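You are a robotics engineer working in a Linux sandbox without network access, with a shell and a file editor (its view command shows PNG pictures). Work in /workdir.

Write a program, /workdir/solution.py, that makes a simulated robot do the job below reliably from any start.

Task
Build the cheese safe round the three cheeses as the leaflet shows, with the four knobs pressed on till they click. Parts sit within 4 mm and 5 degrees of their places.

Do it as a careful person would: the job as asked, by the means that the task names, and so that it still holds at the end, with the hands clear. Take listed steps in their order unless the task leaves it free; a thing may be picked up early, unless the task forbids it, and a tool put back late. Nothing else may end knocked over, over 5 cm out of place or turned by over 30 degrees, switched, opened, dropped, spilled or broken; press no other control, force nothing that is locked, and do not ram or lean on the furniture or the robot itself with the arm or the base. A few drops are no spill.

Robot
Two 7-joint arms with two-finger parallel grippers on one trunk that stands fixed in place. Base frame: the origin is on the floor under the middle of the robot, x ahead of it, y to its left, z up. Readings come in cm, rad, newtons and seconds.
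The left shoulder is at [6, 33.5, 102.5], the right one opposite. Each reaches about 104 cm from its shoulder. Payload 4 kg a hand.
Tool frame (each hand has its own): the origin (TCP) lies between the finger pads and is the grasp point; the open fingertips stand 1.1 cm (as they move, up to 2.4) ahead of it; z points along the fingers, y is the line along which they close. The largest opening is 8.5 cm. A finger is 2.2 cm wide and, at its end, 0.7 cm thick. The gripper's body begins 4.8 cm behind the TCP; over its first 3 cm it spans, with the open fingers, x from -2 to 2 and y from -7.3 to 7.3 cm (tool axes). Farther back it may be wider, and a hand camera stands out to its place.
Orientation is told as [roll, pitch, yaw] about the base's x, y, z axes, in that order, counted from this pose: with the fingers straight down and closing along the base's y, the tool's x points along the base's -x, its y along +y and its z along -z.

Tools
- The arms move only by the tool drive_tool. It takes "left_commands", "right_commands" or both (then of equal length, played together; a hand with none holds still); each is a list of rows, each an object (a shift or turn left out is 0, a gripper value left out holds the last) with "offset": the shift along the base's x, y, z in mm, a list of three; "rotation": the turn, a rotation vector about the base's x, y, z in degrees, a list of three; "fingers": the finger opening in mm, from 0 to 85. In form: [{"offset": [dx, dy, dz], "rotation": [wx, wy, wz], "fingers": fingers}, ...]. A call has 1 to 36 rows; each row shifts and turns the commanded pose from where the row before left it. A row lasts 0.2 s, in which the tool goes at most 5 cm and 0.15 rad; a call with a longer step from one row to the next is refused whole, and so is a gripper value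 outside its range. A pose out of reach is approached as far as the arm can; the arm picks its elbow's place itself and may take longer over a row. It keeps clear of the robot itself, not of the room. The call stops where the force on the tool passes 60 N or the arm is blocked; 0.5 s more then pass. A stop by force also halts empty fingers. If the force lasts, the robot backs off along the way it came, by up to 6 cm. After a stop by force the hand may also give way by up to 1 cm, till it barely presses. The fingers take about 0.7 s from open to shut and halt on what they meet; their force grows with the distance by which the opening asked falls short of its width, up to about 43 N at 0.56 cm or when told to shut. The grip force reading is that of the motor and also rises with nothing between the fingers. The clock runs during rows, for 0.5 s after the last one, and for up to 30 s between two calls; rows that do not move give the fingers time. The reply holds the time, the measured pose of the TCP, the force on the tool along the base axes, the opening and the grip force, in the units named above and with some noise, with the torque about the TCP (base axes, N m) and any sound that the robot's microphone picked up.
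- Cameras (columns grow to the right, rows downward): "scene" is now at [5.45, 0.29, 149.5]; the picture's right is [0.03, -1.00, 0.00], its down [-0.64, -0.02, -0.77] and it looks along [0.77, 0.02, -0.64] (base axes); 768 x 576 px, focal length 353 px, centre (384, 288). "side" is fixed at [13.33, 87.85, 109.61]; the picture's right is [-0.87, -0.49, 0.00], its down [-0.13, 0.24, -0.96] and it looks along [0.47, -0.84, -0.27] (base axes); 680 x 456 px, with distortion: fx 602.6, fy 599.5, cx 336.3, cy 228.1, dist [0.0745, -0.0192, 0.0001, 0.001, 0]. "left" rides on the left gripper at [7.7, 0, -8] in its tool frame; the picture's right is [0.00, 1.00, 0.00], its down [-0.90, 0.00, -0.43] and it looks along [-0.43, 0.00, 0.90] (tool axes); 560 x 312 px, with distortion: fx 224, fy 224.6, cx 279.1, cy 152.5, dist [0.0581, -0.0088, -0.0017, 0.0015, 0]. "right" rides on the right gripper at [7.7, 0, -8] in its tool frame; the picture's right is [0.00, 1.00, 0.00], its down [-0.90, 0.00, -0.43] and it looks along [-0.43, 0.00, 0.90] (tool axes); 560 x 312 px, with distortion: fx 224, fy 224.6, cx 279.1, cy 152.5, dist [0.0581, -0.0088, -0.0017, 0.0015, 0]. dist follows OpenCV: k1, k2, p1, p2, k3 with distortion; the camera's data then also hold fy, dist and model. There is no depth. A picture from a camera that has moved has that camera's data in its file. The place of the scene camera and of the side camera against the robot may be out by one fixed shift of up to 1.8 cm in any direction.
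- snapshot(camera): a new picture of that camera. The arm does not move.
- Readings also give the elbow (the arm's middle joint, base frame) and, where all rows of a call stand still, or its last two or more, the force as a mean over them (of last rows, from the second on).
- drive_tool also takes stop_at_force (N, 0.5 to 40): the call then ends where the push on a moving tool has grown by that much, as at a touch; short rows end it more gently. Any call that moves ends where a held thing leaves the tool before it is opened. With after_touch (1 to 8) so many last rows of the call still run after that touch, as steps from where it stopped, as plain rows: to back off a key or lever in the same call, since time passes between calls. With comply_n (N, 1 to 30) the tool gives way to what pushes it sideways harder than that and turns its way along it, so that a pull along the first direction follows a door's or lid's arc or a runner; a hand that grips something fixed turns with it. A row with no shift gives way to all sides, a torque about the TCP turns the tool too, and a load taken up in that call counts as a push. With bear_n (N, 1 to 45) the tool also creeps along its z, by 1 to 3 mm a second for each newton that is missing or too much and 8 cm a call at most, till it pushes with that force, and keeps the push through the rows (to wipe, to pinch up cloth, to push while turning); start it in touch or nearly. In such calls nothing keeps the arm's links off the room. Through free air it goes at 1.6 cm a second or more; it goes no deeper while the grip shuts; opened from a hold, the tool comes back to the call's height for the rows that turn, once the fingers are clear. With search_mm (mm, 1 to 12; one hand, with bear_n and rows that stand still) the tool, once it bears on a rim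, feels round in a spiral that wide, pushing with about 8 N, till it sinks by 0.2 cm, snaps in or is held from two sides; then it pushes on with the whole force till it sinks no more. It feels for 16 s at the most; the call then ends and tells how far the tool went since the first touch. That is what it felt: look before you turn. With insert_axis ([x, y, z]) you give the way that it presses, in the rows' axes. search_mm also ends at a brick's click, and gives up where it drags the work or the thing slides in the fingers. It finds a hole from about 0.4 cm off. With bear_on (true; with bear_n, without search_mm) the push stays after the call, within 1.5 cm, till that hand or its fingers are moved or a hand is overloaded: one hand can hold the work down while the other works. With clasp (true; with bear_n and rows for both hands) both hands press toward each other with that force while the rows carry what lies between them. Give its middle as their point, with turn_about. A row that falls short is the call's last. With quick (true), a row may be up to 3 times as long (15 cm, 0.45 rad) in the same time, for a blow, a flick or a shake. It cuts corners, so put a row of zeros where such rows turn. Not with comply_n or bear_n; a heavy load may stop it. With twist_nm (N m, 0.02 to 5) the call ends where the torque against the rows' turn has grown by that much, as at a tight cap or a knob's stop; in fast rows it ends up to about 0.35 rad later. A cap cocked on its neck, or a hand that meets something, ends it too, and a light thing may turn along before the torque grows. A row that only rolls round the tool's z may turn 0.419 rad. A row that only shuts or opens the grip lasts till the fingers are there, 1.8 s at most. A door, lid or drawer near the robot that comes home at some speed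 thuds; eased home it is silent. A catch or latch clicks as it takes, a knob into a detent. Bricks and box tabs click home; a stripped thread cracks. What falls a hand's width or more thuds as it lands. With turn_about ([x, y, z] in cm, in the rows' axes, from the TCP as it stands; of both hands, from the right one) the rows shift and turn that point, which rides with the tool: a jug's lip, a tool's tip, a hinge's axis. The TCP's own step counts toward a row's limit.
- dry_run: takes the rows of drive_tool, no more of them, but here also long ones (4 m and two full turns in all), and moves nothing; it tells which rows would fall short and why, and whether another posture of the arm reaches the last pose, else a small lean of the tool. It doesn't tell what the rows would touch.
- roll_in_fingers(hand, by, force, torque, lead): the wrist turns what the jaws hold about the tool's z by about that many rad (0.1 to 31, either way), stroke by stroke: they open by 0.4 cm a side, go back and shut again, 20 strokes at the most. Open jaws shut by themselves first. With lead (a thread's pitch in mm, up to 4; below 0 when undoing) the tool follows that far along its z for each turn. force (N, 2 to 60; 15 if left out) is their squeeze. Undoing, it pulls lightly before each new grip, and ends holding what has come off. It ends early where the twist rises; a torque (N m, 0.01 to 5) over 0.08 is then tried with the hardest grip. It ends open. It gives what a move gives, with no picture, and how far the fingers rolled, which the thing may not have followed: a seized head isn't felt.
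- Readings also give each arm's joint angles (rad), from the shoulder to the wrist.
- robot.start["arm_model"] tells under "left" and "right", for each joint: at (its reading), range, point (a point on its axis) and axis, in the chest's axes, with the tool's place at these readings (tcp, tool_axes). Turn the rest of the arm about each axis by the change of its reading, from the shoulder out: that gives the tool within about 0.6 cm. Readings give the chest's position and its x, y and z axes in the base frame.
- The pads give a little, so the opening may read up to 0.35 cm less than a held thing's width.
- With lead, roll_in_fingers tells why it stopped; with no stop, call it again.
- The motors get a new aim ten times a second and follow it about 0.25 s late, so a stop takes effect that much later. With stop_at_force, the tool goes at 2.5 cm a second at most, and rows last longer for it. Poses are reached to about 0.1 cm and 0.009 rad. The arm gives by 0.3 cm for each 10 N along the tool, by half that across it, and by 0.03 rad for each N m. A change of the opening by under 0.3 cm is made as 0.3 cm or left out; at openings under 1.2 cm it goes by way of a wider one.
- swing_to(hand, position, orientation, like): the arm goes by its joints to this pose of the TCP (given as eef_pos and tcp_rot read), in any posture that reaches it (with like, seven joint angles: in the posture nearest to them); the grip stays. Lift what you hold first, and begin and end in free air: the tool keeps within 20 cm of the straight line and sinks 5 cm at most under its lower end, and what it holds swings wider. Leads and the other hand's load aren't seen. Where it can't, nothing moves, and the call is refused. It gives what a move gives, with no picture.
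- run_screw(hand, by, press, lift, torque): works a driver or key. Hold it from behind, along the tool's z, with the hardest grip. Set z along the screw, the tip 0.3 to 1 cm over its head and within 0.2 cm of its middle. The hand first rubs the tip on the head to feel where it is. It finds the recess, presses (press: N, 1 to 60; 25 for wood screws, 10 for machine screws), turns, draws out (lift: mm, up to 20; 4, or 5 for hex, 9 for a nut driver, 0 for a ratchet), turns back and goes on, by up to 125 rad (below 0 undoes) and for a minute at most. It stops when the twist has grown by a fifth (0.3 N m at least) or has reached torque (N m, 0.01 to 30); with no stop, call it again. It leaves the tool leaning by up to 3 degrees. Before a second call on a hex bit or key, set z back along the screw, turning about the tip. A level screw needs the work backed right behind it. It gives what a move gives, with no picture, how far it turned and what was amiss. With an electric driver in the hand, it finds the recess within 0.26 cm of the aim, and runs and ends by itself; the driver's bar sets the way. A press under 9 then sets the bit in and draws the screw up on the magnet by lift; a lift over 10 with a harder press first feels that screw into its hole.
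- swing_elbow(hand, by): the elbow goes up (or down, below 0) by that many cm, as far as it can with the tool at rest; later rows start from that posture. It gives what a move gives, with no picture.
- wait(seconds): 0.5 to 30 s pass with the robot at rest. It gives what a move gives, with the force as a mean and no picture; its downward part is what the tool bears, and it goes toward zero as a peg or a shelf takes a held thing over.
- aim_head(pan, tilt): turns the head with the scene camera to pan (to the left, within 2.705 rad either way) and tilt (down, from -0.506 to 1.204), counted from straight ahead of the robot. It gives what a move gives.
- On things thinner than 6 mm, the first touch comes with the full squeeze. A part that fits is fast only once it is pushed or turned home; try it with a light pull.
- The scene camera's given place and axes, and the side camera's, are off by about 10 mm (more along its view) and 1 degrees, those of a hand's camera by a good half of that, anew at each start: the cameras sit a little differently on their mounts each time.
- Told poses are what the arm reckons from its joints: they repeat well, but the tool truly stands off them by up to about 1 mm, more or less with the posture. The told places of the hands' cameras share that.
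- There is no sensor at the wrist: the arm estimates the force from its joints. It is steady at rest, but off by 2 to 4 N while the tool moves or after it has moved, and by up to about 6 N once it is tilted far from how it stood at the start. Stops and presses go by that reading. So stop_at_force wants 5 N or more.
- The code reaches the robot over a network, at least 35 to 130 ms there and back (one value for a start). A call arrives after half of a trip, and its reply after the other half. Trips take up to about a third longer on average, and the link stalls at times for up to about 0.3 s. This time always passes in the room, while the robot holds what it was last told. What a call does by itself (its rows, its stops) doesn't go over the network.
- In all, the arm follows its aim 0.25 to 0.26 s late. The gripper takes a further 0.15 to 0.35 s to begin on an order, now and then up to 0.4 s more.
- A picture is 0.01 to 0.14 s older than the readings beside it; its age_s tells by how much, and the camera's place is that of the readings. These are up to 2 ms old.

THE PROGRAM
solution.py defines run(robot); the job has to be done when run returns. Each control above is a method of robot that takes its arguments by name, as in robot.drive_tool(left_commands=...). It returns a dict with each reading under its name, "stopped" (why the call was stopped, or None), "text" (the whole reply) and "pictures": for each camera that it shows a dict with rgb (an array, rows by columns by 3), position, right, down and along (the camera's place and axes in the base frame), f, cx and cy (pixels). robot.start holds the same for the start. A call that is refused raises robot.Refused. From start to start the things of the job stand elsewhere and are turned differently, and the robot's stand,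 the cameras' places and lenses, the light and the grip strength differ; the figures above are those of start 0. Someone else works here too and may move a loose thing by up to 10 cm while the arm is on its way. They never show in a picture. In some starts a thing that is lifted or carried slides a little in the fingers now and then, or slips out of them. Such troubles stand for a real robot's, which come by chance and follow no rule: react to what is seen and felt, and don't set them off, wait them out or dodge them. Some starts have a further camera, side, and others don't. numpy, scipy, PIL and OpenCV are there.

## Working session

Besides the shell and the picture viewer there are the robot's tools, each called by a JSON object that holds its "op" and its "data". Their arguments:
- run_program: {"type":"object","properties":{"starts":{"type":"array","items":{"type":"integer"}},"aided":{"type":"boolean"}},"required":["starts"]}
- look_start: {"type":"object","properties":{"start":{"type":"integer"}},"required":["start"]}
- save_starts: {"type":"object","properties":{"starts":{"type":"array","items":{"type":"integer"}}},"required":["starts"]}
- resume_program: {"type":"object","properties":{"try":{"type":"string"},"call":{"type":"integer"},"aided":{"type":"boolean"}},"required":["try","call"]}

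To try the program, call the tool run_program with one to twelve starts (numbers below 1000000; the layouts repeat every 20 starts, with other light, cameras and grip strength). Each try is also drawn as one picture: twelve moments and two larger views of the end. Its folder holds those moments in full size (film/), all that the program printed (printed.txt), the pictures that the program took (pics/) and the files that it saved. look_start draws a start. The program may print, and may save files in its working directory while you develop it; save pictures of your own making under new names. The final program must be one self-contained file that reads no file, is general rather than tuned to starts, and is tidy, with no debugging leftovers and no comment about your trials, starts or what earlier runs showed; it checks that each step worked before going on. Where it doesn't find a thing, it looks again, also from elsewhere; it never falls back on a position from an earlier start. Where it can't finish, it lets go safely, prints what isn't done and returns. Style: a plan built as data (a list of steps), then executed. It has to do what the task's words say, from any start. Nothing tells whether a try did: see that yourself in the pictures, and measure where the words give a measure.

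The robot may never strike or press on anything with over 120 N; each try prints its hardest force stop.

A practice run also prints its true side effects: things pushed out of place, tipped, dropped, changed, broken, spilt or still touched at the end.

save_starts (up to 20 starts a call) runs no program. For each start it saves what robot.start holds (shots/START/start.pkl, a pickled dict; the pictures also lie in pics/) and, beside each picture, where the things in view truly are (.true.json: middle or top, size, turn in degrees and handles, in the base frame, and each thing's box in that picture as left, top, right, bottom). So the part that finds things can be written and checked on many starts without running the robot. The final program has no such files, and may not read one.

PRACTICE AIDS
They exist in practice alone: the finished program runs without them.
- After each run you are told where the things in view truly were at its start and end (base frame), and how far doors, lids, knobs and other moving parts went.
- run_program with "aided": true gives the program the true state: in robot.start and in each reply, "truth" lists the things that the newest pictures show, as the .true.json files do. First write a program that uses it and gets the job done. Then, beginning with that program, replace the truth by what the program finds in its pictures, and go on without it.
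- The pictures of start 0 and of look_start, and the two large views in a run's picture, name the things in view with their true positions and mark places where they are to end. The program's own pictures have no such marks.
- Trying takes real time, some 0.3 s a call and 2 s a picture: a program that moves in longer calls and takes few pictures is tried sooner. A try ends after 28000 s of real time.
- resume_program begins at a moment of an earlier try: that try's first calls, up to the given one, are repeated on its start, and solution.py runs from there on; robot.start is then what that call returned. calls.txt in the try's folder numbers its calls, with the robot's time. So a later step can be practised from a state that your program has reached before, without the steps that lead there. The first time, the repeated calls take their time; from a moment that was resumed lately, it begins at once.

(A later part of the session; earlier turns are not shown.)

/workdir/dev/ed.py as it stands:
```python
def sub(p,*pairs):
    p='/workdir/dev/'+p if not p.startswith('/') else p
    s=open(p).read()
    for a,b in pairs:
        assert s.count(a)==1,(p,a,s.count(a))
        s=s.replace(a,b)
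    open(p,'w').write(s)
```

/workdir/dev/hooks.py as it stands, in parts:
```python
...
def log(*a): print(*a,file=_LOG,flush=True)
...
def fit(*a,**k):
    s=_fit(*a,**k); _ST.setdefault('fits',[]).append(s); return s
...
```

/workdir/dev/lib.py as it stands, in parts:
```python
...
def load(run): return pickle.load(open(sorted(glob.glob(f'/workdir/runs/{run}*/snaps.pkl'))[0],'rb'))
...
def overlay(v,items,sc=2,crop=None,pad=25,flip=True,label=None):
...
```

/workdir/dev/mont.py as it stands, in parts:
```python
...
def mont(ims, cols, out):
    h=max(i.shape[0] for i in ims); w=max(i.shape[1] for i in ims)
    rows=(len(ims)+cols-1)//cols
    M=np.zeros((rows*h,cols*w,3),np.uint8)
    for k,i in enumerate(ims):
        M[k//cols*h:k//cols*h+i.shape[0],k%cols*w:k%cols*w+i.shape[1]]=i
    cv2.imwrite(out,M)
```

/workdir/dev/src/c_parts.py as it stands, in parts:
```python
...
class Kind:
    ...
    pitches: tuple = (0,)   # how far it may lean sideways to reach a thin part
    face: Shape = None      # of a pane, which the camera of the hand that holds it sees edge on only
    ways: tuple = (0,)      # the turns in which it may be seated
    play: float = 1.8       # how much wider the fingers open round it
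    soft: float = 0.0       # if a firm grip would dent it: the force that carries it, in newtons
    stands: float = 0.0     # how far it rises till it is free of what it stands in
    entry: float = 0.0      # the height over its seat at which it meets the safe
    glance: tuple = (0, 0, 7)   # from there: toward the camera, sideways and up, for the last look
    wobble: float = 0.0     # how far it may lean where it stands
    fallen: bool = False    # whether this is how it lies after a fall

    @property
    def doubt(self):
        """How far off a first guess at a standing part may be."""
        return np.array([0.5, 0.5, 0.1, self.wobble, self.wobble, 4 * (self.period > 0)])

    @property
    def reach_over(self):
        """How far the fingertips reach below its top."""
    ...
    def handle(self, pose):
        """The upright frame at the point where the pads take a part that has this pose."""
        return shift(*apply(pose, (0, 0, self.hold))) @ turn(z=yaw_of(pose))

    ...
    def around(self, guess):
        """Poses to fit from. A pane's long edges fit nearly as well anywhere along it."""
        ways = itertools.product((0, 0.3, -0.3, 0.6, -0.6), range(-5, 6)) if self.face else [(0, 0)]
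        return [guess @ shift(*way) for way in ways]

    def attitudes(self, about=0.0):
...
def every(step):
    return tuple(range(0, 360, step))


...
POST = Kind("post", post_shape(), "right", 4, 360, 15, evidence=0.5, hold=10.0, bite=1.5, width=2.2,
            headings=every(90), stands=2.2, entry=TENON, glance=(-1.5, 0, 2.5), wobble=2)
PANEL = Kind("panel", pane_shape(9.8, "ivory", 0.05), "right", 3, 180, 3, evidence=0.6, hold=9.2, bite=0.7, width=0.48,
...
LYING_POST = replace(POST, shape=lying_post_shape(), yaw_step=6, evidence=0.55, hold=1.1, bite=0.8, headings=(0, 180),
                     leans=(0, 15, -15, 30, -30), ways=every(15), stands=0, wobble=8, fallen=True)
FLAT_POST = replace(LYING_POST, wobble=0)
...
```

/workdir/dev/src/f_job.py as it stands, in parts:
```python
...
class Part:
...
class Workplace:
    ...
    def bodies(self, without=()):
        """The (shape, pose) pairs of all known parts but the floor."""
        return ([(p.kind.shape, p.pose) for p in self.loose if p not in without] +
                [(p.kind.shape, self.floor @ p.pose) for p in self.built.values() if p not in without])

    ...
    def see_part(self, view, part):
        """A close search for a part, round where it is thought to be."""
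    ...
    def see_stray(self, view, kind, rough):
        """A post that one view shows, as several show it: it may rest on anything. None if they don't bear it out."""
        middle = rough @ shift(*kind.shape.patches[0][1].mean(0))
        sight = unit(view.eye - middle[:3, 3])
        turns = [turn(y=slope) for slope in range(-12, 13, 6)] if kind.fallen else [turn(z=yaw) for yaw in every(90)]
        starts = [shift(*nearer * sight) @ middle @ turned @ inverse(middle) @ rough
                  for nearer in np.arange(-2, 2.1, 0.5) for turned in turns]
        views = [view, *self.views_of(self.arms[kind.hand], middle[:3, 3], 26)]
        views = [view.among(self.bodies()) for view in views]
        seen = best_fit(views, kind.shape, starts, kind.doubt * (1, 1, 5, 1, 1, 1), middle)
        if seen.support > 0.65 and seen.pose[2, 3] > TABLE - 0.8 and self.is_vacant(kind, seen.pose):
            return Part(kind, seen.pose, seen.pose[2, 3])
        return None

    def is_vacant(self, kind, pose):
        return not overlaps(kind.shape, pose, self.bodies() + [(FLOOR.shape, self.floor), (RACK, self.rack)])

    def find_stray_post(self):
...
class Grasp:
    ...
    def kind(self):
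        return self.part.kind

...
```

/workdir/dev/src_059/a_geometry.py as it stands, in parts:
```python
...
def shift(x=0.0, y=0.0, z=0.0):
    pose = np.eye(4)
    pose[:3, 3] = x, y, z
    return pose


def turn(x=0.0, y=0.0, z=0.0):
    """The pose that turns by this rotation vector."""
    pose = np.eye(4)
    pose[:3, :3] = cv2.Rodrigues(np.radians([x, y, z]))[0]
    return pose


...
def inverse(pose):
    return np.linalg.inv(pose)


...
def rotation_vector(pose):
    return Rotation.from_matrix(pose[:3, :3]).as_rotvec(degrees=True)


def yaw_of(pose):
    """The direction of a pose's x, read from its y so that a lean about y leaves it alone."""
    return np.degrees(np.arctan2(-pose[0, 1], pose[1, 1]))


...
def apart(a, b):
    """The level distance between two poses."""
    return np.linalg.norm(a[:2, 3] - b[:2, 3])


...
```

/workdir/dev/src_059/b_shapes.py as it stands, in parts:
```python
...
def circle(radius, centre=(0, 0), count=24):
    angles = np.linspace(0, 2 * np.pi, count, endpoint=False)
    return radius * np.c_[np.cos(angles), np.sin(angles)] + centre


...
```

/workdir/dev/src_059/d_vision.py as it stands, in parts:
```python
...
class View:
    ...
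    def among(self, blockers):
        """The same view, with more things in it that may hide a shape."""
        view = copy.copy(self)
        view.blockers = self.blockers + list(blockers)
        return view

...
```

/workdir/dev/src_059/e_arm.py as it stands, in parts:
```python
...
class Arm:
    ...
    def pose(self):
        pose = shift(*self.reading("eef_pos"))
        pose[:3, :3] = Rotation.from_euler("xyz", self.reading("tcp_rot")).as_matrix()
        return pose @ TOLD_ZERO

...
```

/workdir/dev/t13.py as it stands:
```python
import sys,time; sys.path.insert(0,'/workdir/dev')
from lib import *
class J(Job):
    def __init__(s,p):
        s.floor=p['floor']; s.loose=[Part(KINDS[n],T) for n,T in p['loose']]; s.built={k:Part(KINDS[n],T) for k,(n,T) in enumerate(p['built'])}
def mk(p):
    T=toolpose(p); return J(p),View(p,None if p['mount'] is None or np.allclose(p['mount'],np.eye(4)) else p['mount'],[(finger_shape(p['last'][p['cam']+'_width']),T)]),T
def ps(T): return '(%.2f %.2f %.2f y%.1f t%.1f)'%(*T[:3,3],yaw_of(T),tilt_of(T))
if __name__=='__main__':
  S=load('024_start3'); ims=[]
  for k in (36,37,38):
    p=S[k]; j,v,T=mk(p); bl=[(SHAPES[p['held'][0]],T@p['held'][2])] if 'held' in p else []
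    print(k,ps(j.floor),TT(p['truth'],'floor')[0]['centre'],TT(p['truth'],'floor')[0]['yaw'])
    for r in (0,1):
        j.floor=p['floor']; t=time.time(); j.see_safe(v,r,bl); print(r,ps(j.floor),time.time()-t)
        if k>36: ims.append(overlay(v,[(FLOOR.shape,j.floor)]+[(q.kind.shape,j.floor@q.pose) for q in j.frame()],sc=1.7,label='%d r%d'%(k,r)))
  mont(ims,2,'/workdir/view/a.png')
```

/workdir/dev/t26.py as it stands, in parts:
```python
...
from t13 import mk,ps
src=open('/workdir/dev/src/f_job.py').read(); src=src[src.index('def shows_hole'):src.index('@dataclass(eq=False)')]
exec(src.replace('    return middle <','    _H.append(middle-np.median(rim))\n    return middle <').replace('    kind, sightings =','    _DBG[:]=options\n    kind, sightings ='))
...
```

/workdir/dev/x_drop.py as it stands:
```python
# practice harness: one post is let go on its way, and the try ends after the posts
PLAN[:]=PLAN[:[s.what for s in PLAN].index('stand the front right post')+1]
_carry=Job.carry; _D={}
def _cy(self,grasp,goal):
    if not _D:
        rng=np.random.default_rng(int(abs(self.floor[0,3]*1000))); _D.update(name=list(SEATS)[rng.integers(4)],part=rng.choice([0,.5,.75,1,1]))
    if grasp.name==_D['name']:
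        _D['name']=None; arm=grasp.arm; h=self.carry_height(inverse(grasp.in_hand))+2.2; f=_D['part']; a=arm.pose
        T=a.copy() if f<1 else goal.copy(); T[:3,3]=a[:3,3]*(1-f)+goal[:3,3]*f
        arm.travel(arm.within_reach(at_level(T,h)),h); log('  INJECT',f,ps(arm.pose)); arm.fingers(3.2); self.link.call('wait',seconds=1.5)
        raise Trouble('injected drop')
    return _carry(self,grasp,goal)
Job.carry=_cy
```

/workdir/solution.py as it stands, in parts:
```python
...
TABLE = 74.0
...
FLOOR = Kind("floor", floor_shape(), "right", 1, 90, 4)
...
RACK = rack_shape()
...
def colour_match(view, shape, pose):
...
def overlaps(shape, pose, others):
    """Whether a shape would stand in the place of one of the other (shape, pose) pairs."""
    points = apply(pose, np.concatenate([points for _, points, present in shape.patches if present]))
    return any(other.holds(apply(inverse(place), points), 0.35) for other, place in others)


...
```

```bash
cd /workdir/dev && sed -n 99,135p ../runs/060_start600/log.txt | cut -c1-200; grep -n -E "twoview|LYING|lying" ../runs/060_start600/log.txt | sed -n 1,40p | cut -c1-160; for r in 602 455 601 130 12; do echo == $r; grep -A14 -E "SLIP" ../runs/060_start$r/log.txt | cut -c1-190 | head -24; done
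```

```text
== stand the front left post  (call 235, 529 s real)
  choose (58.05 -36.31 74.32 y-1.2 t0.2) r pick h-91 lean 0 pitch 0 -> h-12 cost 0.2 seat
  p41 near post [0.02 0.08 0.01 | 0.0 0.0 -1.3] 0.86 (58.12 -36.30 74.33 y-2.4 t0.4)
    #242 t383 r {'stop_at_force': 12} [58.1, -36.16, 85.08] F [0.8, 0.2, -0.7] w 4.0 0.1  
  p42 twoview [-0.03 0.01 0.11 | 0.3 0.0 0.7] 0.73 (58.09 -36.23 74.44 y-1.7 t0.2) last 0.80
    squeeze #249 0.000 -> w 2.20 F 43.8 [58.08, -36.18, 85.22]
  INJECT 0.0 (58.06 -36.23 102.84 y87.9 t0.3)
    #252 t393 r 32.0 [58.07, -36.22, 102.83] F [0.5, 2.0, -2.1] w 3.2 0.0  {'heard': 'thud'}
  TROUBLE Trouble('injected drop')
  SLIP front left post tool (58.07 -36.22 102.83 y87.9 t0.3) picked (58.09 -36.23 74.44 y-1.7 t0.2)
  TRUTH []
== stand the front left post  (call 259, 549 s real)
  choose (58.09 -36.23 74.44 y-1.7 t0.2) r pick h-92 lean 0 pitch 0 -> h-12 cost 0.2 seat
  p44 near post [-0.02 -1.41 -0.01 | 0.0 0.0 179.0] 0.61 (57.66 -37.44 74.44 y177.3 t2.2)
  choose (57.66 -37.44 74.44 y177.3 t2.2) r pick h87 lean 0 pitch 0 -> h-12 cost 0.2 seat
  p45 near post NONE 0.49 0.43 0.43 0.41 0.40
  cast scene [-0.02 -0.04]
  p46 hints ['post 72,14:0.85', 'post 71,-44:0.78', 'post 56,-3:0.71']
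  p47 recognise post ['58,-2:0.73', '58,-6:0.66']
  p50 twoview [0.40 -0.08 1.28 | -9.3 13.9 -0.9] 0.65 (58.28 -2.83 74.63 y77.7 t2.8) last 0.78
  p53 twoview [1.12 -0.23 1.10 | 0.4 14.1 0.2] 0.63 (57.72 -5.38 74.54 y77.6 t3.1) last 0.72
  p54 recognise post ['58,-4:0.72', '61,13:0.66']
  p57 twoview [0.13 -0.31 1.46 | 1.5 7.4 -1.1] 0.66 (58.04 -4.26 75.60 y78.4 t5.6) last 0.67
  p59 twoview [-0.04 0.03 1.42 | -0.0 8.6 0.3] 0.55 (61.31 13.00 75.41 y-101.6 t10.0) last 0.60
  p60 recognise post ['61,12:0.70', '61,10:0.56']
  p63 twoview [0.21 -0.03 1.54 | -1.0 12.5 -0.1] 0.57 (61.01 9.64 75.20 y-102.4 t2.3) last 0.55
  p64 recognise post []
  p65 recognise post ['57,-27:0.61']
  p68 twoview [0.95 1.11 2.83 | -5.8 21.7 -2.0] 0.45 (57.48 -28.10 78.44 y-79.7 t16.9) last 0.46
  p69 recognise post ['56,-25:0.78']
  p72 twoview [1.95 0.33 3.31 | -0.6 2.7 -5.0] 0.45 (56.91 -26.01 75.29 y-82.9 t17.3) last 0.39
  p73 recognise post ['57,-31:0.67']
  p76 twoview [-1.89 0.31 2.09 | 3.4 2.4 0.1] 0.44 (57.36 -29.80 74.38 y-80.4 t9.9) last 0.52
  p77 recognise post ['59,-29:0.62', '59,-6:0.59']
  p80 twoview [-0.08 0.01 0.74 | 0.4 7.0 -0.5] 0.55 (58.50 -29.36 73.75 y-89.7 t6.4) last 0.56
  p83 twoview [0.54 -0.88 -0.70 | -3.9 11.8 0.1] 0.44 (59.08 -4.72 72.89 y167.1 t10.3) last 0.42
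  p84 recognise post ['61,-6:0.71', '60,-4:0.59']
74:  p32 twoview [0.03 -0.00 -0.01 | 0.0 0.0 -0.3] 0.85 (58.45 -25.91 74.32 y-1.8 t0.3) last 0.88
88:  p37 twoview [-0.01 0.01 0.06 | -0.1 -0.0 0.5] 0.89 (58.59 -20.71 74.40 y-91.5 t0.1) last 0.92
103:  p42 twoview [-0.03 0.01 0.11 | 0.3 0.0 0.7] 0.73 (58.09 -36.23 74.44 y-1.7 t0.2) last 0.80
118:  p50 twoview [0.40 -0.08 1.28 | -9.3 13.9 -0.9] 0.65 (58.28 -2.83 74.63 y77.7 t2.8) last 0.78
119:  p53 twoview [1.12 -0.23 1.10 | 0.4 14.1 0.2] 0.63 (57.72 -5.38 74.54 y77.6 t3.1) last 0.72
121:  p57 twoview [0.13 -0.31 1.46 | 1.5 7.4 -1.1] 0.66 (58.04 -4.26 75.60 y78.4 t5.6) last 0.67
122:  p59 twoview [-0.04 0.03 1.42 | -0.0 8.6 0.3] 0.55 (61.31 13.00 75.41 y-101.6 t10.0) last 0.60
124:  p63 twoview [0.21 -0.03 1.54 | -1.0 12.5 -0.1] 0.57 (61.01 9.64 75.20 y-102.4 t2.3) last 0.55
127:  p68 twoview [0.95 1.11 2.83 | -5.8 21.7 -2.0] 0.45 (57.48 -28.10 78.44 y-79.7 t16.9) last 0.46
129:  p72 twoview [1.95 0.33 3.31 | -0.6 2.7 -5.0] 0.45 (56.91 -26.01 75.29 y-82.9 t17.3) last 0.39
131:  p76 twoview [-1.89 0.31 2.09 | 3.4 2.4 0.1] 0.44 (57.36 -29.80 74.38 y-80.4 t9.9) last 0.52
133:  p80 twoview [-0.08 0.01 0.74 | 0.4 7.0 -0.5] 0.55 (58.50 -29.36 73.75 y-89.7 t6.4) last 0.56
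134:  p83 twoview [0.54 -0.88 -0.70 | -3.9 11.8 0.1] 0.44 (59.08 -4.72 72.89 y167.1 t10.3) last 0.42
136:  p87 twoview [0.11 0.66 0.75 | 1.3 14.8 -2.7] 0.42 (60.48 -6.15 74.37 y168.2 t4.9) last 0.29
137:  p90 twoview [-0.74 0.34 -0.08 | -0.5 0.4 -3.3] 0.28 (59.20 -4.16 72.83 y107.2 t7.9) last 0.26
139:  p94 twoview [0.17 0.02 1.22 | 6.6 -1.1 2.6] 0.62 (57.71 -5.42 74.53 y77.7 t3.4) last 0.68
141:  p98 twoview [0.53 0.04 1.23 | 3.4 12.6 0.1] 0.59 (57.40 -6.84 74.78 y77.8 t1.9) last 0.68
142:  p101 twoview [-0.68 -0.00 -0.26 | 1.1 19.2 -0.5] 0.46 (47.86 -17.80 72.63 y-92.7 t9.9) last 0.36
144:  p105 twoview [0.29 -0.05 1.26 | 0.4 11.6 0.0] 0.39 (53.97 -5.00 74.75 y167.8 t10.1) last 0.33
146:  p109 twoview [0.54 -0.02 1.06 | 3.9 5.0 1.0] 0.40 (55.85 -5.17 74.50 y167.9 t4.6) last 0.30
149:  p111 LYING ['(64.85 15.83 75.18 y61.0 t9.7) slope 6.2']
174:  p125 twoview [-2.32 0.43 2.85 | 4.4 7.7 1.0] 0.20 (57.87 1.78 76.82 y-107.5 t11.8) last 0.16
176:  p129 twoview [0.03 -0.28 1.14 | 1.1 4.9 -1.5] 0.65 (58.43 -2.26 74.82 y78.1 t2.1) last 0.74
178:  p133 twoview [1.00 -0.08 1.77 | 0.3 22.6 1.5] 0.60 (57.69 -5.89 75.58 y78.2 t1.2) last 0.64
180:  p137 twoview [0.17 -0.05 -0.54 | 0.3 14.6 0.0] 0.42 (62.93 -41.51 72.83 y178.6 t7.3) last 0.32
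182:  p141 twoview [0.18 0.10 -0.94 | -2.5 13.8 -0.1] 0.42 (56.66 -41.26 72.39 y-1.6 t3.7) last 0.32
183:  p144 twoview [0.36 0.12 0.56 | 4.3 9.4 1.2] 0.42 (56.55 -26.92 74.16 y-75.8 t9.2) last 0.50
185:  p148 twoview [-0.01 -0.81 2.32 | 3.1 22.8 2.5] 0.57 (58.44 -39.38 75.79 y87.8 t0.9) last 0.67
187:  p152 twoview [0.42 -0.08 0.61 | 1.5 8.3 1.0] 0.57 (58.37 -41.24 73.13 y88.4 t9.2) last 0.58
189:  p156 twoview [-0.35 0.12 0.61 | -0.3 3.5 1.2] 0.54 (58.51 -29.15 74.29 y-88.8 t4.9) last 0.48
190:  p159 twoview [-0.03 -0.25 0.56 | 3.2 7.1 -3.2] 0.48 (53.96 -5.29 74.42 y77.1 t3.3) last 0.57
192:  p163 twoview [0.02 0.69 0.79 | 1.4 15.7 -3.7] 0.45 (58.37 -5.74 74.40 y168.0 t4.9) last 0.28
194:  p167 twoview [-0.13 -0.00 0.53 | 2.0 9.4 0.2] 0.48 (48.23 -16.03 74.09 y-92.5 t1.7) last 0.38
195:  p170 twoview [0.41 0.38 0.92 | -2.1 10.8 0.1] 0.60 (57.88 -3.48 74.44 y78.2 t5.1) last 0.63
197:  p174 twoview [0.26 0.02 1.41 | 3.0 3.5 0.7] 0.58 (57.42 -6.73 74.77 y77.6 t3.3) last 0.63
198:  p177 twoview [0.43 0.01 -0.29 | 0.9 17.5 -0.3] 0.45 (47.96 -18.23 73.65 y-92.3 t9.0) last 0.49
201:  p182 twoview [0.40 -0.03 1.06 | 3.3 10.5 0.3] 0.43 (56.17 -5.24 74.73 y167.8 t4.4) last 0.31
203:  p186 twoview [0.28 -0.03 1.24 | 7.9 9.5 1.1] 0.41 (56.63 -5.35 75.05 y167.6 t5.0) last 0.33
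205:  p188 twoview [-1.22 0.00 1.99 | -4.1 17.4 0.6] 0.31 (58.61 10.61 77.26 y48.0 t15.7) last 0.00
206:  p188 LYING ['(62.31 16.56 76.82 y42.9 t9.5) slope 8.0']
== 602
  SLIP back right post tool (55.22 -31.39 100.99 y89.5 t0.2) picked (55.21 -31.46 74.42 y-90.2 t0.2)
  TRUTH []
== stand the back right post  (call 192, 472 s real)
  choose (55.21 -31.46 74.42 y-90.2 t0.2) r pick h-90 lean 0 pitch 0 -> h-89 cost 0.0 seat
  p35 near post NONE 0.49 0.48 0.47 0.47 0.47
  p36 hints ['post 67,-44:0.73', 'post 73,15:0.72', 'post 46,13:0.57']
  p37 recognise post ['58,-34:0.79', '57,-28:0.58']
    #217 t342 r {'hand': 'right', 'by': 2.5605534670843895} [57.47, -25.47, 94.43] F [0.9, -0.5, -0.2] w 4.01 0.0  
  p40 twoview [-0.07 -0.22 1.04 | -0.5 13.0 0.0] 0.76 (57.83 -34.46 74.23 y82.5 t2.2) last 0.74
  p40 LYING ['(57.83 -34.46 74.23 y82.5 t2.2) slope -1.8']
  p41 hints ['panel 64,-30:0.89', 'knob 51,-27:0.87', 'post 62,12:0.86', 'panel 67,-30:0.82', 'panel 71,-29:0.79', 'knob 51,-21:0.73', 'knob 51,-32:0.73', 'post 57,-38:0.71', 'knob 51,-37:0.
  p42 recognise post ['55,-37:0.88', '70,-24:0.62', '55,-25:0.60', '53,-37:0.57']
  p42 recognise knob ['49,-21:0.84', '49,-26:0.82', '49,-37:0.75']
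  p42 recognise door ['74,-29:0.77']
  p42 recognise panel ['65,-29:0.88', '69,-29:0.82', '62,-29:0.72']
== 455
  SLIP back right post tool (50.61 -6.10 102.63 y169.4 t0.3) picked (55.83 -19.08 74.42 y-100.6 t0.2)
  TRUTH []
== stand the back right post  (call 216, 481 s real)
  choose (55.83 -19.08 74.42 y-100.6 t0.2) r pick h79 lean 0 pitch 0 -> h74 cost 0.0 seat
  p39 near post NONE 0.38 0.36 0.28 0.27 0.24
  p40 hints ['post 51,-32:0.79', 'post 50,-5:0.78', 'post 111,-33:0.72']
  p41 recognise post ['52,-39:0.69']
  p44 twoview [0.21 -0.06 0.64 | 0.4 7.9 -0.0] 0.72 (52.15 -39.02 72.14 y78.7 t18.8) last 0.66
  p45 recognise post ['53,-35:0.61']
    #262 t406 r {'hand': 'right', 'by': 2.355140093215425} [53.81, -26.28, 94.47] F [0.5, -1.4, -1.2] w 4.04 0.0  
  p48 twoview [0.19 -0.68 1.55 | -9.3 20.4 5.4] 0.62 (53.21 -35.79 75.13 y77.8 t25.6) last 0.70
  p49 recognise post ['52,-35:0.72']
  p52 twoview [0.36 0.02 0.39 | -3.4 15.6 -1.5] 0.70 (52.16 -34.98 74.19 y79.1 t6.6) last 0.74
  p53 recognise post ['51,-6:0.79', '55,-22:0.61']
  p56 twoview [0.07 -0.03 0.11 | 3.0 13.5 0.4] 0.78 (51.06 -6.09 73.76 y-8.8 t2.0) last 0.92
== 601
  SLIP front left post tool (43.27 3.50 102.82 y-64.6 t0.4) picked (44.29 -29.97 74.42 y-1.1 t0.2)
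  TRUTH []
== stand the front left post  (call 235, 522 s real)
  choose (44.29 -29.97 74.42 y-1.1 t0.2) r pick h-1 lean 0 pitch 0 -> h115 cost 0.3 seat
  p42 near post NONE 0.03 0.03 0.03 0.01 0.01
  p43 hints ['post 51,-47:0.77', 'post 47,-12:0.72', 'post 67,-41:0.70']
  p44 recognise post []
  p45 recognise post []
  p46 recognise post []
  p47 recognise post ['34,-25:0.73']
  p50 twoview [-0.59 0.24 1.11 | 3.3 17.1 -1.2] 0.49 (33.89 -24.90 74.53 y-91.0 t1.2) last 0.38
    #279 t422 r {'hand': 'right', 'by': 2.139977476559409} [41.93, -6.27, 98.8] F [-0.7, -1.7, 1.9] w 4.05 0.1  
  p51 recognise post ['34,-26:0.60']
    #283 t430 r {'hand': 'right', 'by': 6.8874326247002955} [34.27, -31.85, 94.95] F [-1.3, -0.3, 1.2] w 4.05 0.1  
    #290 t437 r {'hand': 'right', 'by': 1.8731797019952126} [31.46, -32.75, 94.53] F [-0.2, 0.3, 1.0] w 4.05 0.1  
== 130
  SLIP back left post tool (51.01 2.00 103.10 y85.0 t19.9) picked (44.41 -17.98 74.31 y-94.5 t0.3)
  TRUTH []
== stand the back left post  (call 145, 393 s real)
  choose (44.41 -17.98 74.31 y-94.5 t0.3) r pick h-95 lean 20 pitch 0 -> h2 cost 4.2 seat
  p30 near post NONE 0.42 0.42 0.41 0.31 0.29
  p31 hints ['post 52,2:0.68', 'post 52,-41:0.66', 'post 45,11:0.63']
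  p32 recognise post []
  p33 recognise post ['54,2:0.55']
    #176 t280 r {'hand': 'right', 'by': 2.4678680667464903} [45.68, 4.04, 94.48] F [0.2, 0.4, 0.5] w 4.05 0.1  
  p36 twoview [-0.00 -0.01 0.34 | -0.5 10.1 -0.2] 0.26 (53.20 1.53 74.41 y177.4 t5.0) last 0.14
  p37 recognise post []
  p38 recognise post ['43,-35:0.80']
  p41 twoview [0.19 -0.04 0.56 | 0.4 12.1 -0.0] 0.77 (43.12 -34.46 74.12 y84.7 t9.4) last 0.72
  p42 recognise post ['44,-22:0.77']
    #208 t321 r {'hand': 'right', 'by': 1.7909313121400032} [44.07, -32.94, 95.88] F [0.6, 1.0, -1.8] w 4.05 0.1  
== 12
  SLIP back left post tool (61.90 9.86 103.00 y-97.0 t20.2) picked (45.90 -21.10 74.40 y-12.3 t0.2)
  TRUTH []
== stand the back left post  (call 145, 413 s real)
  choose (45.90 -21.10 74.40 y-12.3 t0.2) r pick h78 lean 20 pitch 0 -> h83 cost 4.1 seat
  p30 near post [0.11 -1.60 -0.04 | 0.0 0.0 90.4] 0.57 (46.10 -22.88 74.37 y78.1 t2.5)
  choose (43.57 -31.36 74.33 y-12.7 t0.5) r pick h77 lean 20 pitch 0 -> h83 cost 4.1 seat
  p31 near post [0.04 0.10 -0.03 | 0.0 0.0 1.1] 0.84 (43.71 -31.26 74.30 y-11.6 t0.2)
    #155 t257 r {'stop_at_force': 12} [43.64, -31.56, 85.47] F [2.2, 0.4, 0.2] w 4.03 0.1  
  p32 twoview [0.02 -0.02 0.06 | 0.2 0.1 -0.7] 0.83 (43.71 -31.25 74.37 y-12.3 t0.1) last 0.88
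    squeeze #161 0.000 -> w 2.20 F 40.0 [43.64, -31.55, 85.46]
  p33 held [-0.10 -0.01 0.25 | 0.1 0.4 0.0] 0.82 0.84
  p33 safe True (53.96 5.46 74.00 y-7.2 t0.0) 0.83 0.83 0.83 0.83 0.83 []
  p34 held [-0.01 0.01 0.02 | -0.1 0.1 -0.0] 0.84 0.84
  p34 safe True (53.98 5.48 74.00 y-7.1 t0.0) 0.86 0.86 0.85 0.85 0.85 []
    #177 t282 r {'stop_at_force': 8.0} [62.03, 11.41, 87.37] F [0.9, -1.8, -0.8] w 2.2 39.8  
```

```bash
cd /workdir/dev && sed -i "s/    j,v,T=mk(S\[first\]); j.rack=S\[first\]\['rack'\]; j.arms={'right':None}/    if S[first].get('rack') is None: return []\n&/" s1.py && OMP_NUM_THREADS=1 N=2 timeout 570 python3 s1.py 060_start602 060_start455 060_start130 060_start9 060_start57 060_start603 060_start604 060_start605 060_start606  > /tmp/s1a.txt; wc -l /tmp/s1a.txt; head -1 /tmp/s1a.txt; awk '{for(i=1;i<=NF;i++) if($i=="sup" && $(i+1)>0.55) print}' /tmp/s1a.txt | cut -c10-
```

```text
105 /tmp/s1a.txt
91
602 p37 L 0.78 -> (57.85 -34.45 74.45 y82.6 t1.6) sup 0.76 each [0.73 0.72 0.77 0.71] col [0.99 1.   1.   1.  ] vac 1 ACCEPT
602 p66 L 0.74 -> (59.66 -20.27 74.85 y-98.1 t2.5) sup 0.69 each [0.6  0.74 0.69 0.69] col [0.95 0.39 0.19 0.23] vac 1 ACCEPT
602 p80 L 0.63 -> (59.70 -20.46 74.72 y-98.3 t2.2) sup 0.62 each [0.6  0.68 0.62 0.63] col [0.99 0.54 0.19 0.22] vac 1 
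602 p87 L 0.67 -> (60.00 -20.33 74.59 y-97.6 t9.5) sup 0.57 each [0.62 0.38 0.61 0.64] col [0.79 0.4  0.4  0.46] vac 1 
602 p94 S 0.68 -> (60.23 13.06 74.15 y1.4 t2.1) sup 0.61 each [0.   0.68 0.17] col [1.   0.93 0.88] vac 0 
602 p100 S 0.71 -> (60.47 -1.72 74.96 y-88.5 t0.4) sup 0.74 each [0. 0. 0. 0.] col [1. 1. 1. 1.] vac 0 
602 p100 S 0.71 -> (60.48 -1.45 73.99 y-87.7 t2.0) sup 0.60 each [0.67 0.4  0.35 0.55] col [0.93 0.64 0.9  0.92] vac 0 
602 p107 S 0.74 -> (45.98 12.49 75.21 y91.6 t1.1) sup 0.58 each [0.9  0.19 0.   0.16] col [1.   0.69 0.   0.59] vac 0 
602 p115 L 0.81 -> (57.78 -33.53 74.33 y81.8 t1.9) sup 0.79 each [0.81 0.86 0.78 0.71] col [0.99 0.99 0.99 1.  ] vac 1 ACCEPT
602 p128 L 0.65 -> (59.35 -20.33 74.13 y-97.1 t3.7) sup 0.67 each [0.61 0.72 0.63 0.71] col [0.98 0.25 0.2  0.18] vac 1 ACCEPT
602 p142 L 0.72 -> (59.63 -20.73 79.64 y-97.9 t28.0) sup 0.60 each [0.68 0.44 0.67 0.59] col [1.   1.   0.24 0.17] vac 1 
602 p154 L 0.68 -> (59.65 -20.42 74.79 y-98.1 t1.5) sup 0.65 each [0.62 0.67 0.63 0.69] col [1.   0.48 0.21 0.23] vac 1 ACCEPT
455 p53 L 0.79 -> (51.15 -6.11 73.51 y-8.9 t2.5) sup 0.79 each [0.74 0.74 0.81 0.8 ] col [0.99 0.99 0.98 0.98] vac 1 ACCEPT
130 p33 S 0.81 -> (50.95 1.72 76.65 y-95.6 t0.1) sup 0.84 each [0.83 0.86 0.85 0.83] col [0.87 0.99 0.97 0.98] vac 1 ACCEPT
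130 p42 S 0.57 -> (43.95 -23.04 74.45 y85.9 t0.7) sup 0.58 each [0.   0.2  0.24 0.  ] col [0.99 0.87 0.07 0.05] vac 0 
130 p46 S 0.61 -> (44.00 -23.20 74.47 y-4.5 t0.1) sup 0.77 each [0. 0. 0. 0.] col [1. 1. 1. 1.] vac 0 
130 p54 S 0.61 -> (43.52 -28.36 74.50 y-95.0 t0.2) sup 0.84 each [0.75 0.83 0.88 0.77] col [1. 1. 1. 1.] vac 0 
130 p76 S 0.78 -> (50.95 1.68 76.69 y-95.2 t0.2) sup 0.79 each [0.76 0.77 0.81 0.8 ] col [0.9 1.  1.  1. ] vac 1 ACCEPT
130 p109 S 0.85 -> (50.95 1.75 76.64 y-95.2 t0.1) sup 0.84 each [0.85 0.88 0.8 ] col [0.97 1.   0.99] vac 1 ACCEPT
130 p109 S 0.85 -> (50.94 1.74 76.63 y-95.2 t0.1) sup 0.82 each [0.84 0.86 0.75] col [0.97 1.   0.98] vac 1 ACCEPT
130 p109 S 0.86 -> (50.97 1.74 76.66 y-95.2 t0.1) sup 0.80 each [0.84 0.81 0.74] col [0.97 1.   0.96] vac 1 ACCEPT
9 p55 L 0.61 -> (47.02 18.68 73.52 y79.1 t3.4) sup 0.74 each [0.51 0.45 0.73 0.67] col [0.57 0.33 0.37 0.04] vac 0 
9 p60 S 0.70 -> (56.09 -6.01 76.66 y-97.4 t0.1) sup 0.76 each [0.77 0.74 0.75 0.79] col [0.78 0.91 0.95 0.  ] vac 1 ACCEPT
9 p73 S 0.66 -> (43.85 -39.91 74.51 y-96.9 t0.3) sup 0.82 each [0.87 0.83 0.8  0.69] col [1.   1.   1.   0.99] vac 0 
9 p80 S 0.63 -> (43.86 -40.21 74.48 y-97.0 t1.6) sup 0.85 each [0.95 0.92 0.66 0.53] col [1. 1. 1. 1.] vac 0 
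9 p127 L 0.77 -> (58.48 -6.02 78.91 y-0.3 t24.9) sup 0.76 each [0.82 0.7  0.73 0.8 ] col [0.96 0.98 0.97 0.97] vac 1 ACCEPT
57 p32 L 0.79 -> (58.42 -4.30 76.17 y68.5 t9.6) sup 0.76 each [0.7  0.74 0.85 0.74] col [0.96 0.96 0.96 0.99] vac 1 ACCEPT
57 p32 L 0.79 -> (58.45 -4.27 76.35 y68.3 t10.6) sup 0.79 each [0.74 0.   0.82 0.  ] col [0.97 0.   1.   0.  ] vac 1 ACCEPT
57 p39 L 0.85 -> (58.44 -4.33 76.19 y68.8 t10.7) sup 0.78 each [0.86 0.64 0.87 0.66] col [0.99 0.95 0.97 0.99] vac 1 ACCEPT
57 p55 L 0.82 -> (55.94 -4.90 76.85 y111.8 t10.9) sup 0.82 each [0.8  0.83 0.81 0.84] col [0.9  0.85 0.9  0.98] vac 1 ACCEPT
57 p74 L 0.80 -> (49.03 -7.12 76.69 y96.9 t0.8) sup 0.75 each [0.7  0.8  0.67 0.82] col [0.95 0.92 0.75 0.88] vac 1 ACCEPT
604 p44 L 0.71 -> (69.72 -16.94 74.72 y91.1 t1.5) sup 0.67 each [0.66 0.7  0.67 0.59] col [0.86 0.43 0.54 0.58] vac 0 
604 p44 S 0.74 -> (68.18 -13.63 74.89 y-89.1 t1.5) sup 0.76 each [0.  0.  0.  0.3] col [1. 1. 1. 1.] vac 0 
604 p51 L 0.68 -> (69.73 -16.79 74.31 y91.2 t2.6) sup 0.65 each [0.67 0.66 0.66 0.58] col [0.93 0.49 0.58 0.63] vac 0 
604 p51 S 0.66 -> (68.39 -13.78 75.10 y-88.4 t2.3) sup 0.63 each [0.77 0.82 0.52 0.44] col [1. 1. 1. 1.] vac 0 
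604 p58 S 0.66 -> (57.85 -37.86 74.52 y-95.1 t1.1) sup 0.64 each [0.88 0.58 0.46 0.65] col [1.   0.96 0.96 0.  ] vac 0 
604 p73 S 0.82 -> (54.62 -21.30 74.04 y-8.8 t0.3) sup 0.80 each [0.8  0.88 0.   0.8 ] col [1.   0.   0.   0.94] vac 1 ACCEPT
604 p80 S 0.77 -> (54.61 -21.31 74.00 y-9.8 t0.4) sup 0.80 each [0.78 0.86 0.76 0.8 ] col [1.   0.87 1.   1.  ] vac 1 ACCEPT
604 p84 S 0.71 -> (54.63 -21.17 74.02 y-9.9 t0.3) sup 0.79 each [0.71 0.8  0.8  0.83] col [1.   1.   0.99 0.99] vac 1 ACCEPT
604 p88 S 0.80 -> (54.63 -21.30 74.00 y-10.5 t0.3) sup 0.82 each [0.8  0.88 0.83 0.78] col [0.99 1.   1.   1.  ] vac 1 ACCEPT
604 p95 S 0.81 -> (54.64 -21.24 74.07 y-10.3 t0.0) sup 0.77 each [0.73 0.84 0.75 0.77] col [1. 1. 1. 1.] vac 1 ACCEPT
604 p110 S 0.66 -> (57.95 -37.84 74.76 y-95.6 t1.6) sup 0.60 each [0.79 0.41 0.72 0.  ] col [1.   0.82 0.65 0.  ] vac 0 
604 p118 S 0.70 -> (54.62 -21.27 74.00 y-10.6 t0.2) sup 0.77 each [0.69 0.81 0.71 0.88] col [0.96 0.95 0.71 1.  ] vac 1 ACCEPT
605 p46 L 0.78 -> (36.60 -5.28 73.88 y130.1 t2.4) sup 0.79 each [0.64 0.85 0.82 0.83] col [1.   1.   1.   0.96] vac 1 ACCEPT
605 p64 L 0.66 -> (43.76 -1.55 77.91 y175.2 t16.7) sup 0.74 each [0.78 0.67 0.78 0.73] col [0.98 0.99 0.99 0.97] vac 1 ACCEPT
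606 p41 L 0.74 -> (45.34 -26.33 73.88 y111.2 t1.4) sup 0.77 each [0.74 0.78 0.86 0.7 ] col [0.98 0.98 0.98 0.97] vac 1 ACCEPT
```

```bash
cd /workdir/dev && cat > s2.py <<'EOF'
from t13 import *
S=load('060_start600')
print([(k,S[k]['cam'][0]) for k in range(44,48)])
js=[mk(S[k]) for k in (44,45)]
j=js[0][0]; j.loose=[q for q in j.loose if apart(q.pose,shift(58,-36.5,74))>2.5]
views=[v.among(j.bodies()) for _,v,_ in js]
res=[]
for yaw in (0,90,180,270):
  for a in (-10,0,10):
    for b in (-10,0,10):
      for z in (0,1.3):
        P=shift(57.8,-37.2,74.4+z+10)@turn(a,b,0)@shift(z=-10)@turn(z=yaw)
        res.append(fit(views,POST.shape,P,[.5,.5,.5,8,8,4],P@shift(z=11.7)))
res.sort(key=lambda s:-s.support)
for s in res[:6]: print(ps(s.pose),six if 0 else rotation_vector(s.pose@turn(z=-yaw_of(s.pose))).round(1),'%.2f'%s.support)
mont([overlay(v,[(POST.shape,res[0].pose)],sc=3,crop=(220,220),label=k) for k,v in enumerate(views)],2,'/workdir/view/a.png')
EOF
python3 s2.py; sed -n 440,475p ../runs/060_start600/log.txt | cut -c1-170
```

```text
[(44, 'r'), (45, 'r'), (46, 's'), (47, 'r')]
(57.67 -35.90 75.47 y-178.1 t7.2) [6.9 1.8 0.1] 0.44
(57.57 -37.52 74.11 y-178.7 t2.7) [-1.6  2.2 -0. ] 0.43
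(57.62 -38.71 74.73 y-179.5 t9.0) [-8.8  2.  -0.2] 0.43
(57.64 -37.58 74.16 y-86.2 t2.3) [-2.   1.2  0. ] 0.42
(57.58 -35.66 74.09 y-176.5 t9.2) [9.  1.8 0.1] 0.41
(59.23 -39.60 74.76 y-86.1 t16.4) [-13.7  -9.   -1. ] 0.39
  p545 twoview [0.21 -0.09 -0.58 | 0.9 20.9 -0.0] 0.41 (64.06 -41.39 73.73 y178.5 t8.2) last 0.32
  p545 LYING []
  p546 hints ['post 58,-3:0.84', 'knob 53,-32:0.82', 'knob 53,-38:0.76', 'post 59,-32:0.75', 'post 61,11:0.71', 'knob 53,-27:0.71', 'door 76,-30:0.70', 'panel 90,5:0.67',
  p547 recognise post ['58,-31:0.82', '59,-28:0.63']
  p547 recognise knob ['52,-36:0.93', '52,-31:0.91', '52,-26:0.86', '52,-20:0.79']
  p547 recognise door []
  p547 recognise panel ['65,-29:0.90', '69,-29:0.90', '73,-29:0.90']
  p548 recognise post ['58,-31:0.85', '57,-2:0.71', '58,-3:0.66']
  p548 recognise knob ['52,-36:0.83', '52,-31:0.79', '52,-26:0.75', '52,-20:0.73']
  p548 recognise door []
  p548 recognise panel ['65,-29:0.90', '69,-29:0.89']
  p549 recognise post ['58,-31:0.93', '59,-33:0.64']
  p549 recognise door ['77,-29:0.62']
  p549 recognise panel ['64,-29:0.90', '73,-29:0.89', '65,-23:0.71']
  p550 recognise post ['58,-31:0.85']
  p550 recognise door ['77,-29:0.64']
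  p551 recognise post ['58,-31:0.82', '59,-36:0.62', '58,-31:0.72']
  stock ['post(58.30 -31.09 84.43 y-93.3', 'knob(51.86 -36.10 75.45 y-0.0', 'knob(52.03 -30.88 75.47 y-0.0', 'knob(52.16 -25.67 75.48 y-0.0', 'knob(52.40 -20.48 75.48 y-0
  choose (58.94 -36.34 74.41 y-4.5 t3.8) r pick h-94 lean 0 pitch 0 -> h-12 cost 0.2 seat
  p552 near post [0.03 0.05 -0.04 | 0.0 0.0 -0.7] 0.54 (59.16 -36.37 74.36 y-5.1 t2.8)
    #2884 t3906 r {'stop_at_force': 12} [59.6, -36.29, 85.06] F [1.9, 0.0, -0.7] w 4.0 0.1  
  p553 twoview [-0.21 0.01 0.05 | 0.1 5.6 2.5] 0.74 (57.98 -36.28 74.50 y-2.6 t8.4) last 0.79
    squeeze #2891 0.000 -> w 2.20 F 43.9 [59.49, -36.29, 85.28]
  p554 held [-0.13 0.01 0.13 | -0.2 1.4 0.0] 0.77 0.78
  p554 safe True (51.65 6.71 74.00 y-12.2 t0.0) 0.92 0.92 0.92 0.92 0.92 []
  p555 held [0.02 0.02 -0.02 | 0.1 -0.0 -0.0] 0.82 0.82
  p555 safe True (51.65 6.68 74.00 y-12.3 t0.0) 0.91 0.91 0.91 0.91 0.91 []
    #2908 t3933 r {'stop_at_force': 8.0} [46.25, 15.24, 86.93] F [0.8, -1.2, -1.6] w 2.2 43.4  
    #2909 t3935 r {'stop_at_force': 8.0} [46.36, 15.24, 85.9] F [-0.2, 2.1, -1.2] w 2.2 44.2  
  p556 safe True (51.69 6.68 74.00 y-12.2 t0.0) 0.88 0.88 0.88 0.88 0.88 []
  p556 inspect [0.00 0.05 -0.06 | 0.0 0.0 0.2] 0.86
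== stand the front right post  (call 2915, 3268 s real)
  choose (58.24 -31.17 74.43 y-93.3 t0.5) r pick h87 lean 0 pitch 0 -> h-12 cost 0.2 seat
  p557 near post [-0.22 1.28 -0.02 | -0.0 -0.0 -149.1] 0.52 (59.24 -31.10 74.42 y117.6 t2.2)
  choose (59.24 -31.10 74.42 y117.6 t2.2) r pick h-62 lean 0 pitch 0 -> h-12 cost 0.1 seat
  p558 near post [-0.74 -1.07 -0.00 | 0.0 0.0 152.7] 0.52 (60.41 -30.82 74.43 y-89.7 t3.2)
```

View /workdir/view/a.png

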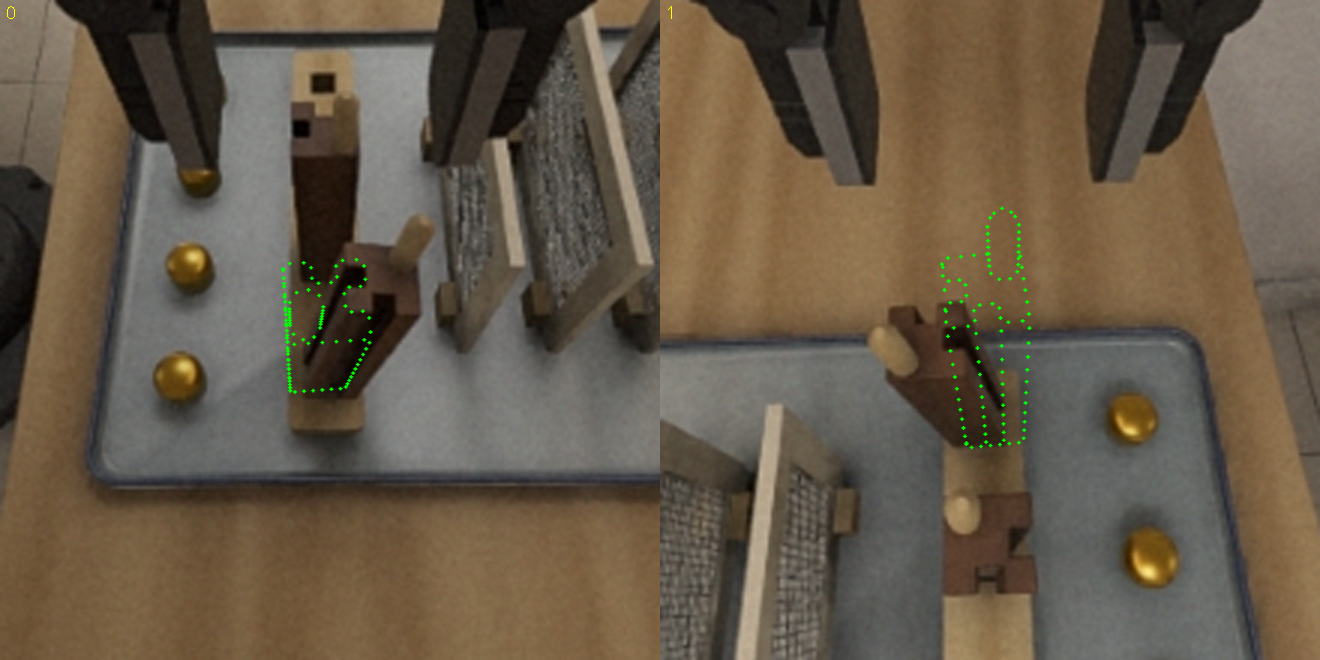

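```bash
cd /workdir/dev && python3 - <<'EOF'
from ed import sub
sub('src/c_parts.py',
('''    wobble: float = 0.0     # how far it may lean where it stands
''','''    wobble: float = 0.0     # how far it may lean where it stands
    slant: float = 0.0      # the same after a knock
'''),
('''        return [guess @ shift(*way) for way in ways]
''','''        slanting = [guess @ shift(z=pivot) @ turn(*angles) @ shift(z=-pivot)
                    for pivot in (0, self.hold) for angles in circle(self.slant, count=8) if self.slant]
        return [guess @ shift(*way) for way in ways] + slanting
'''),
('''glance=(-1.5, 0, 2.5), wobble=2)''','''glance=(-1.5, 0, 2.5), wobble=2, slant=8)'''),
('''ways=every(15), stands=0, wobble=8, fallen=True)''','''ways=every(15), stands=0, wobble=8, slant=0, fallen=True)'''))
EOF
cat > s3.py <<'EOF'
from t13 import *
import re
from multiprocessing import Pool
cv2.setNumThreads(1)
OLD=replace(POST,slant=0)
def one(run):
    S=load(run); out=[]; prev=None
    for l in open(glob.glob(f'/workdir/runs/{run}*/log.txt')[0]):
        m=re.match(r'\s+choose \(([-\d.]+) ([-\d.]+) ([-\d.]+) y([-\d.]+)',l)
        if m: prev=shift(*map(float,m.groups()[:3]))@turn(z=float(m[4]))
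        m=re.match(r'\s+p(\d+) near post',l)
        if m and prev[2,3]<74.8 and len(out)<10:
            p=S[int(m[1])]; j,v,T=mk(p); part=min(j.loose,key=lambda q:apart(q.pose,prev))
            v=v.among(j.bodies([part])); t=time.time()
            a=j.see_part(v,Part(OLD,part.pose)); t1=time.time(); b=j.see_part(v,Part(POST,part.pose)); t2=time.time()
            d=inverse(POST.handle(a[0].pose))@POST.handle(b[0].pose) if a and b else None
            same=d is not None and np.linalg.norm(d[:3,3])<0.08 and abs(yaw_of(d))<1
            out.append(None if same or not(a or b) else '%s p%s old %s new %s  %.1f/%.1f s'%(run,m[1],a and ps(a[0].pose)+'%.2f'%a[0].support,b and ps(b[0].pose)+'%.2f'%b[0].support,t1-t,t2-t1))
    return out
if __name__=='__main__':
    n=0
    with Pool(2) as P:
        for r in P.imap(one,sys.argv[1:]):
            n+=len(r)
            for l in r:
                if l: print(l,flush=True)
    print(n)
EOF
OMP_NUM_THREADS=1 timeout 570 python3 s3.py 060_start600 060_start12 $(cd ../runs; ls -d 057_* 059_* 050_*)
```

```text
060_start600 p44 old (57.63 -35.43 74.42 y-91.4 t3.0)0.67 new (58.02 -36.25 74.28 y-2.1 t8.5)0.83  0.4/0.5 s
060_start600 p307 old (59.17 -36.38 74.38 y-6.6 t2.7)0.56 new (57.98 -36.25 74.37 y-2.2 t8.4)0.84  0.4/0.5 s
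060_start600 p432 old (59.11 -36.31 74.36 y-94.4 t2.8)0.57 new (58.64 -35.12 74.43 y-3.9 t7.6)0.75  0.3/0.5 s
060_start600 p552 old (59.15 -36.38 74.36 y-5.2 t2.8)0.55 new (57.99 -36.27 74.37 y-2.5 t8.5)0.80  0.3/0.5 s
060_start12 p41 old (46.12 -22.90 74.32 y78.0 t2.4)0.62 new (46.44 -21.43 74.42 y77.6 t7.4)0.65  0.4/0.5 s
060_start12 p43 old (46.11 -22.86 74.33 y78.0 t2.4)0.60 new (46.35 -21.83 74.40 y77.5 t5.9)0.63  0.4/0.5 s
060_start12 p45 old (46.09 -22.88 74.31 y77.5 t2.2)0.56 new (46.35 -21.82 74.47 y77.8 t7.4)0.62  0.3/0.5 s
057_start1003 p56 old (37.64 -42.16 74.37 y16.8 t1.3)0.59 new (38.02 -41.84 74.44 y-72.9 t6.0)0.64  0.3/0.4 s
171
```

```bash
cd /workdir/dev && python3 - <<'EOF'
from ed import sub
sub('src/f_job.py',
('''        if seen.support > 0.65 and seen.pose[2, 3] > TABLE - 0.8 and self.is_vacant(kind, seen.pose):
            return Part(kind, seen.pose, seen.pose[2, 3])
        return None

    def is_vacant(self, kind, pose):
        return not overlaps(kind.shape, pose, self.bodies() + [(FLOOR.shape, self.floor), (RACK, self.rack)])
''','''        colours = np.median([colour_match(view, kind.shape, seen.pose) for view in views])
        solid = self.bodies() + [(FLOOR.shape, self.floor), (RACK, self.rack)]
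        possible = seen.pose[2, 3] > TABLE - 0.8 and not overlaps(kind.shape, seen.pose, solid)
        return Part(kind, seen.pose, seen.pose[2, 3]) if possible and seen.support > 0.65 and colours > 0.75 else None
'''))
EOF
cd .. && python3 dev/build.py dev/x_drop.py && python3 -c "import ast;ast.parse(open('solution.py').read())"
```

```text
2248 lines
```

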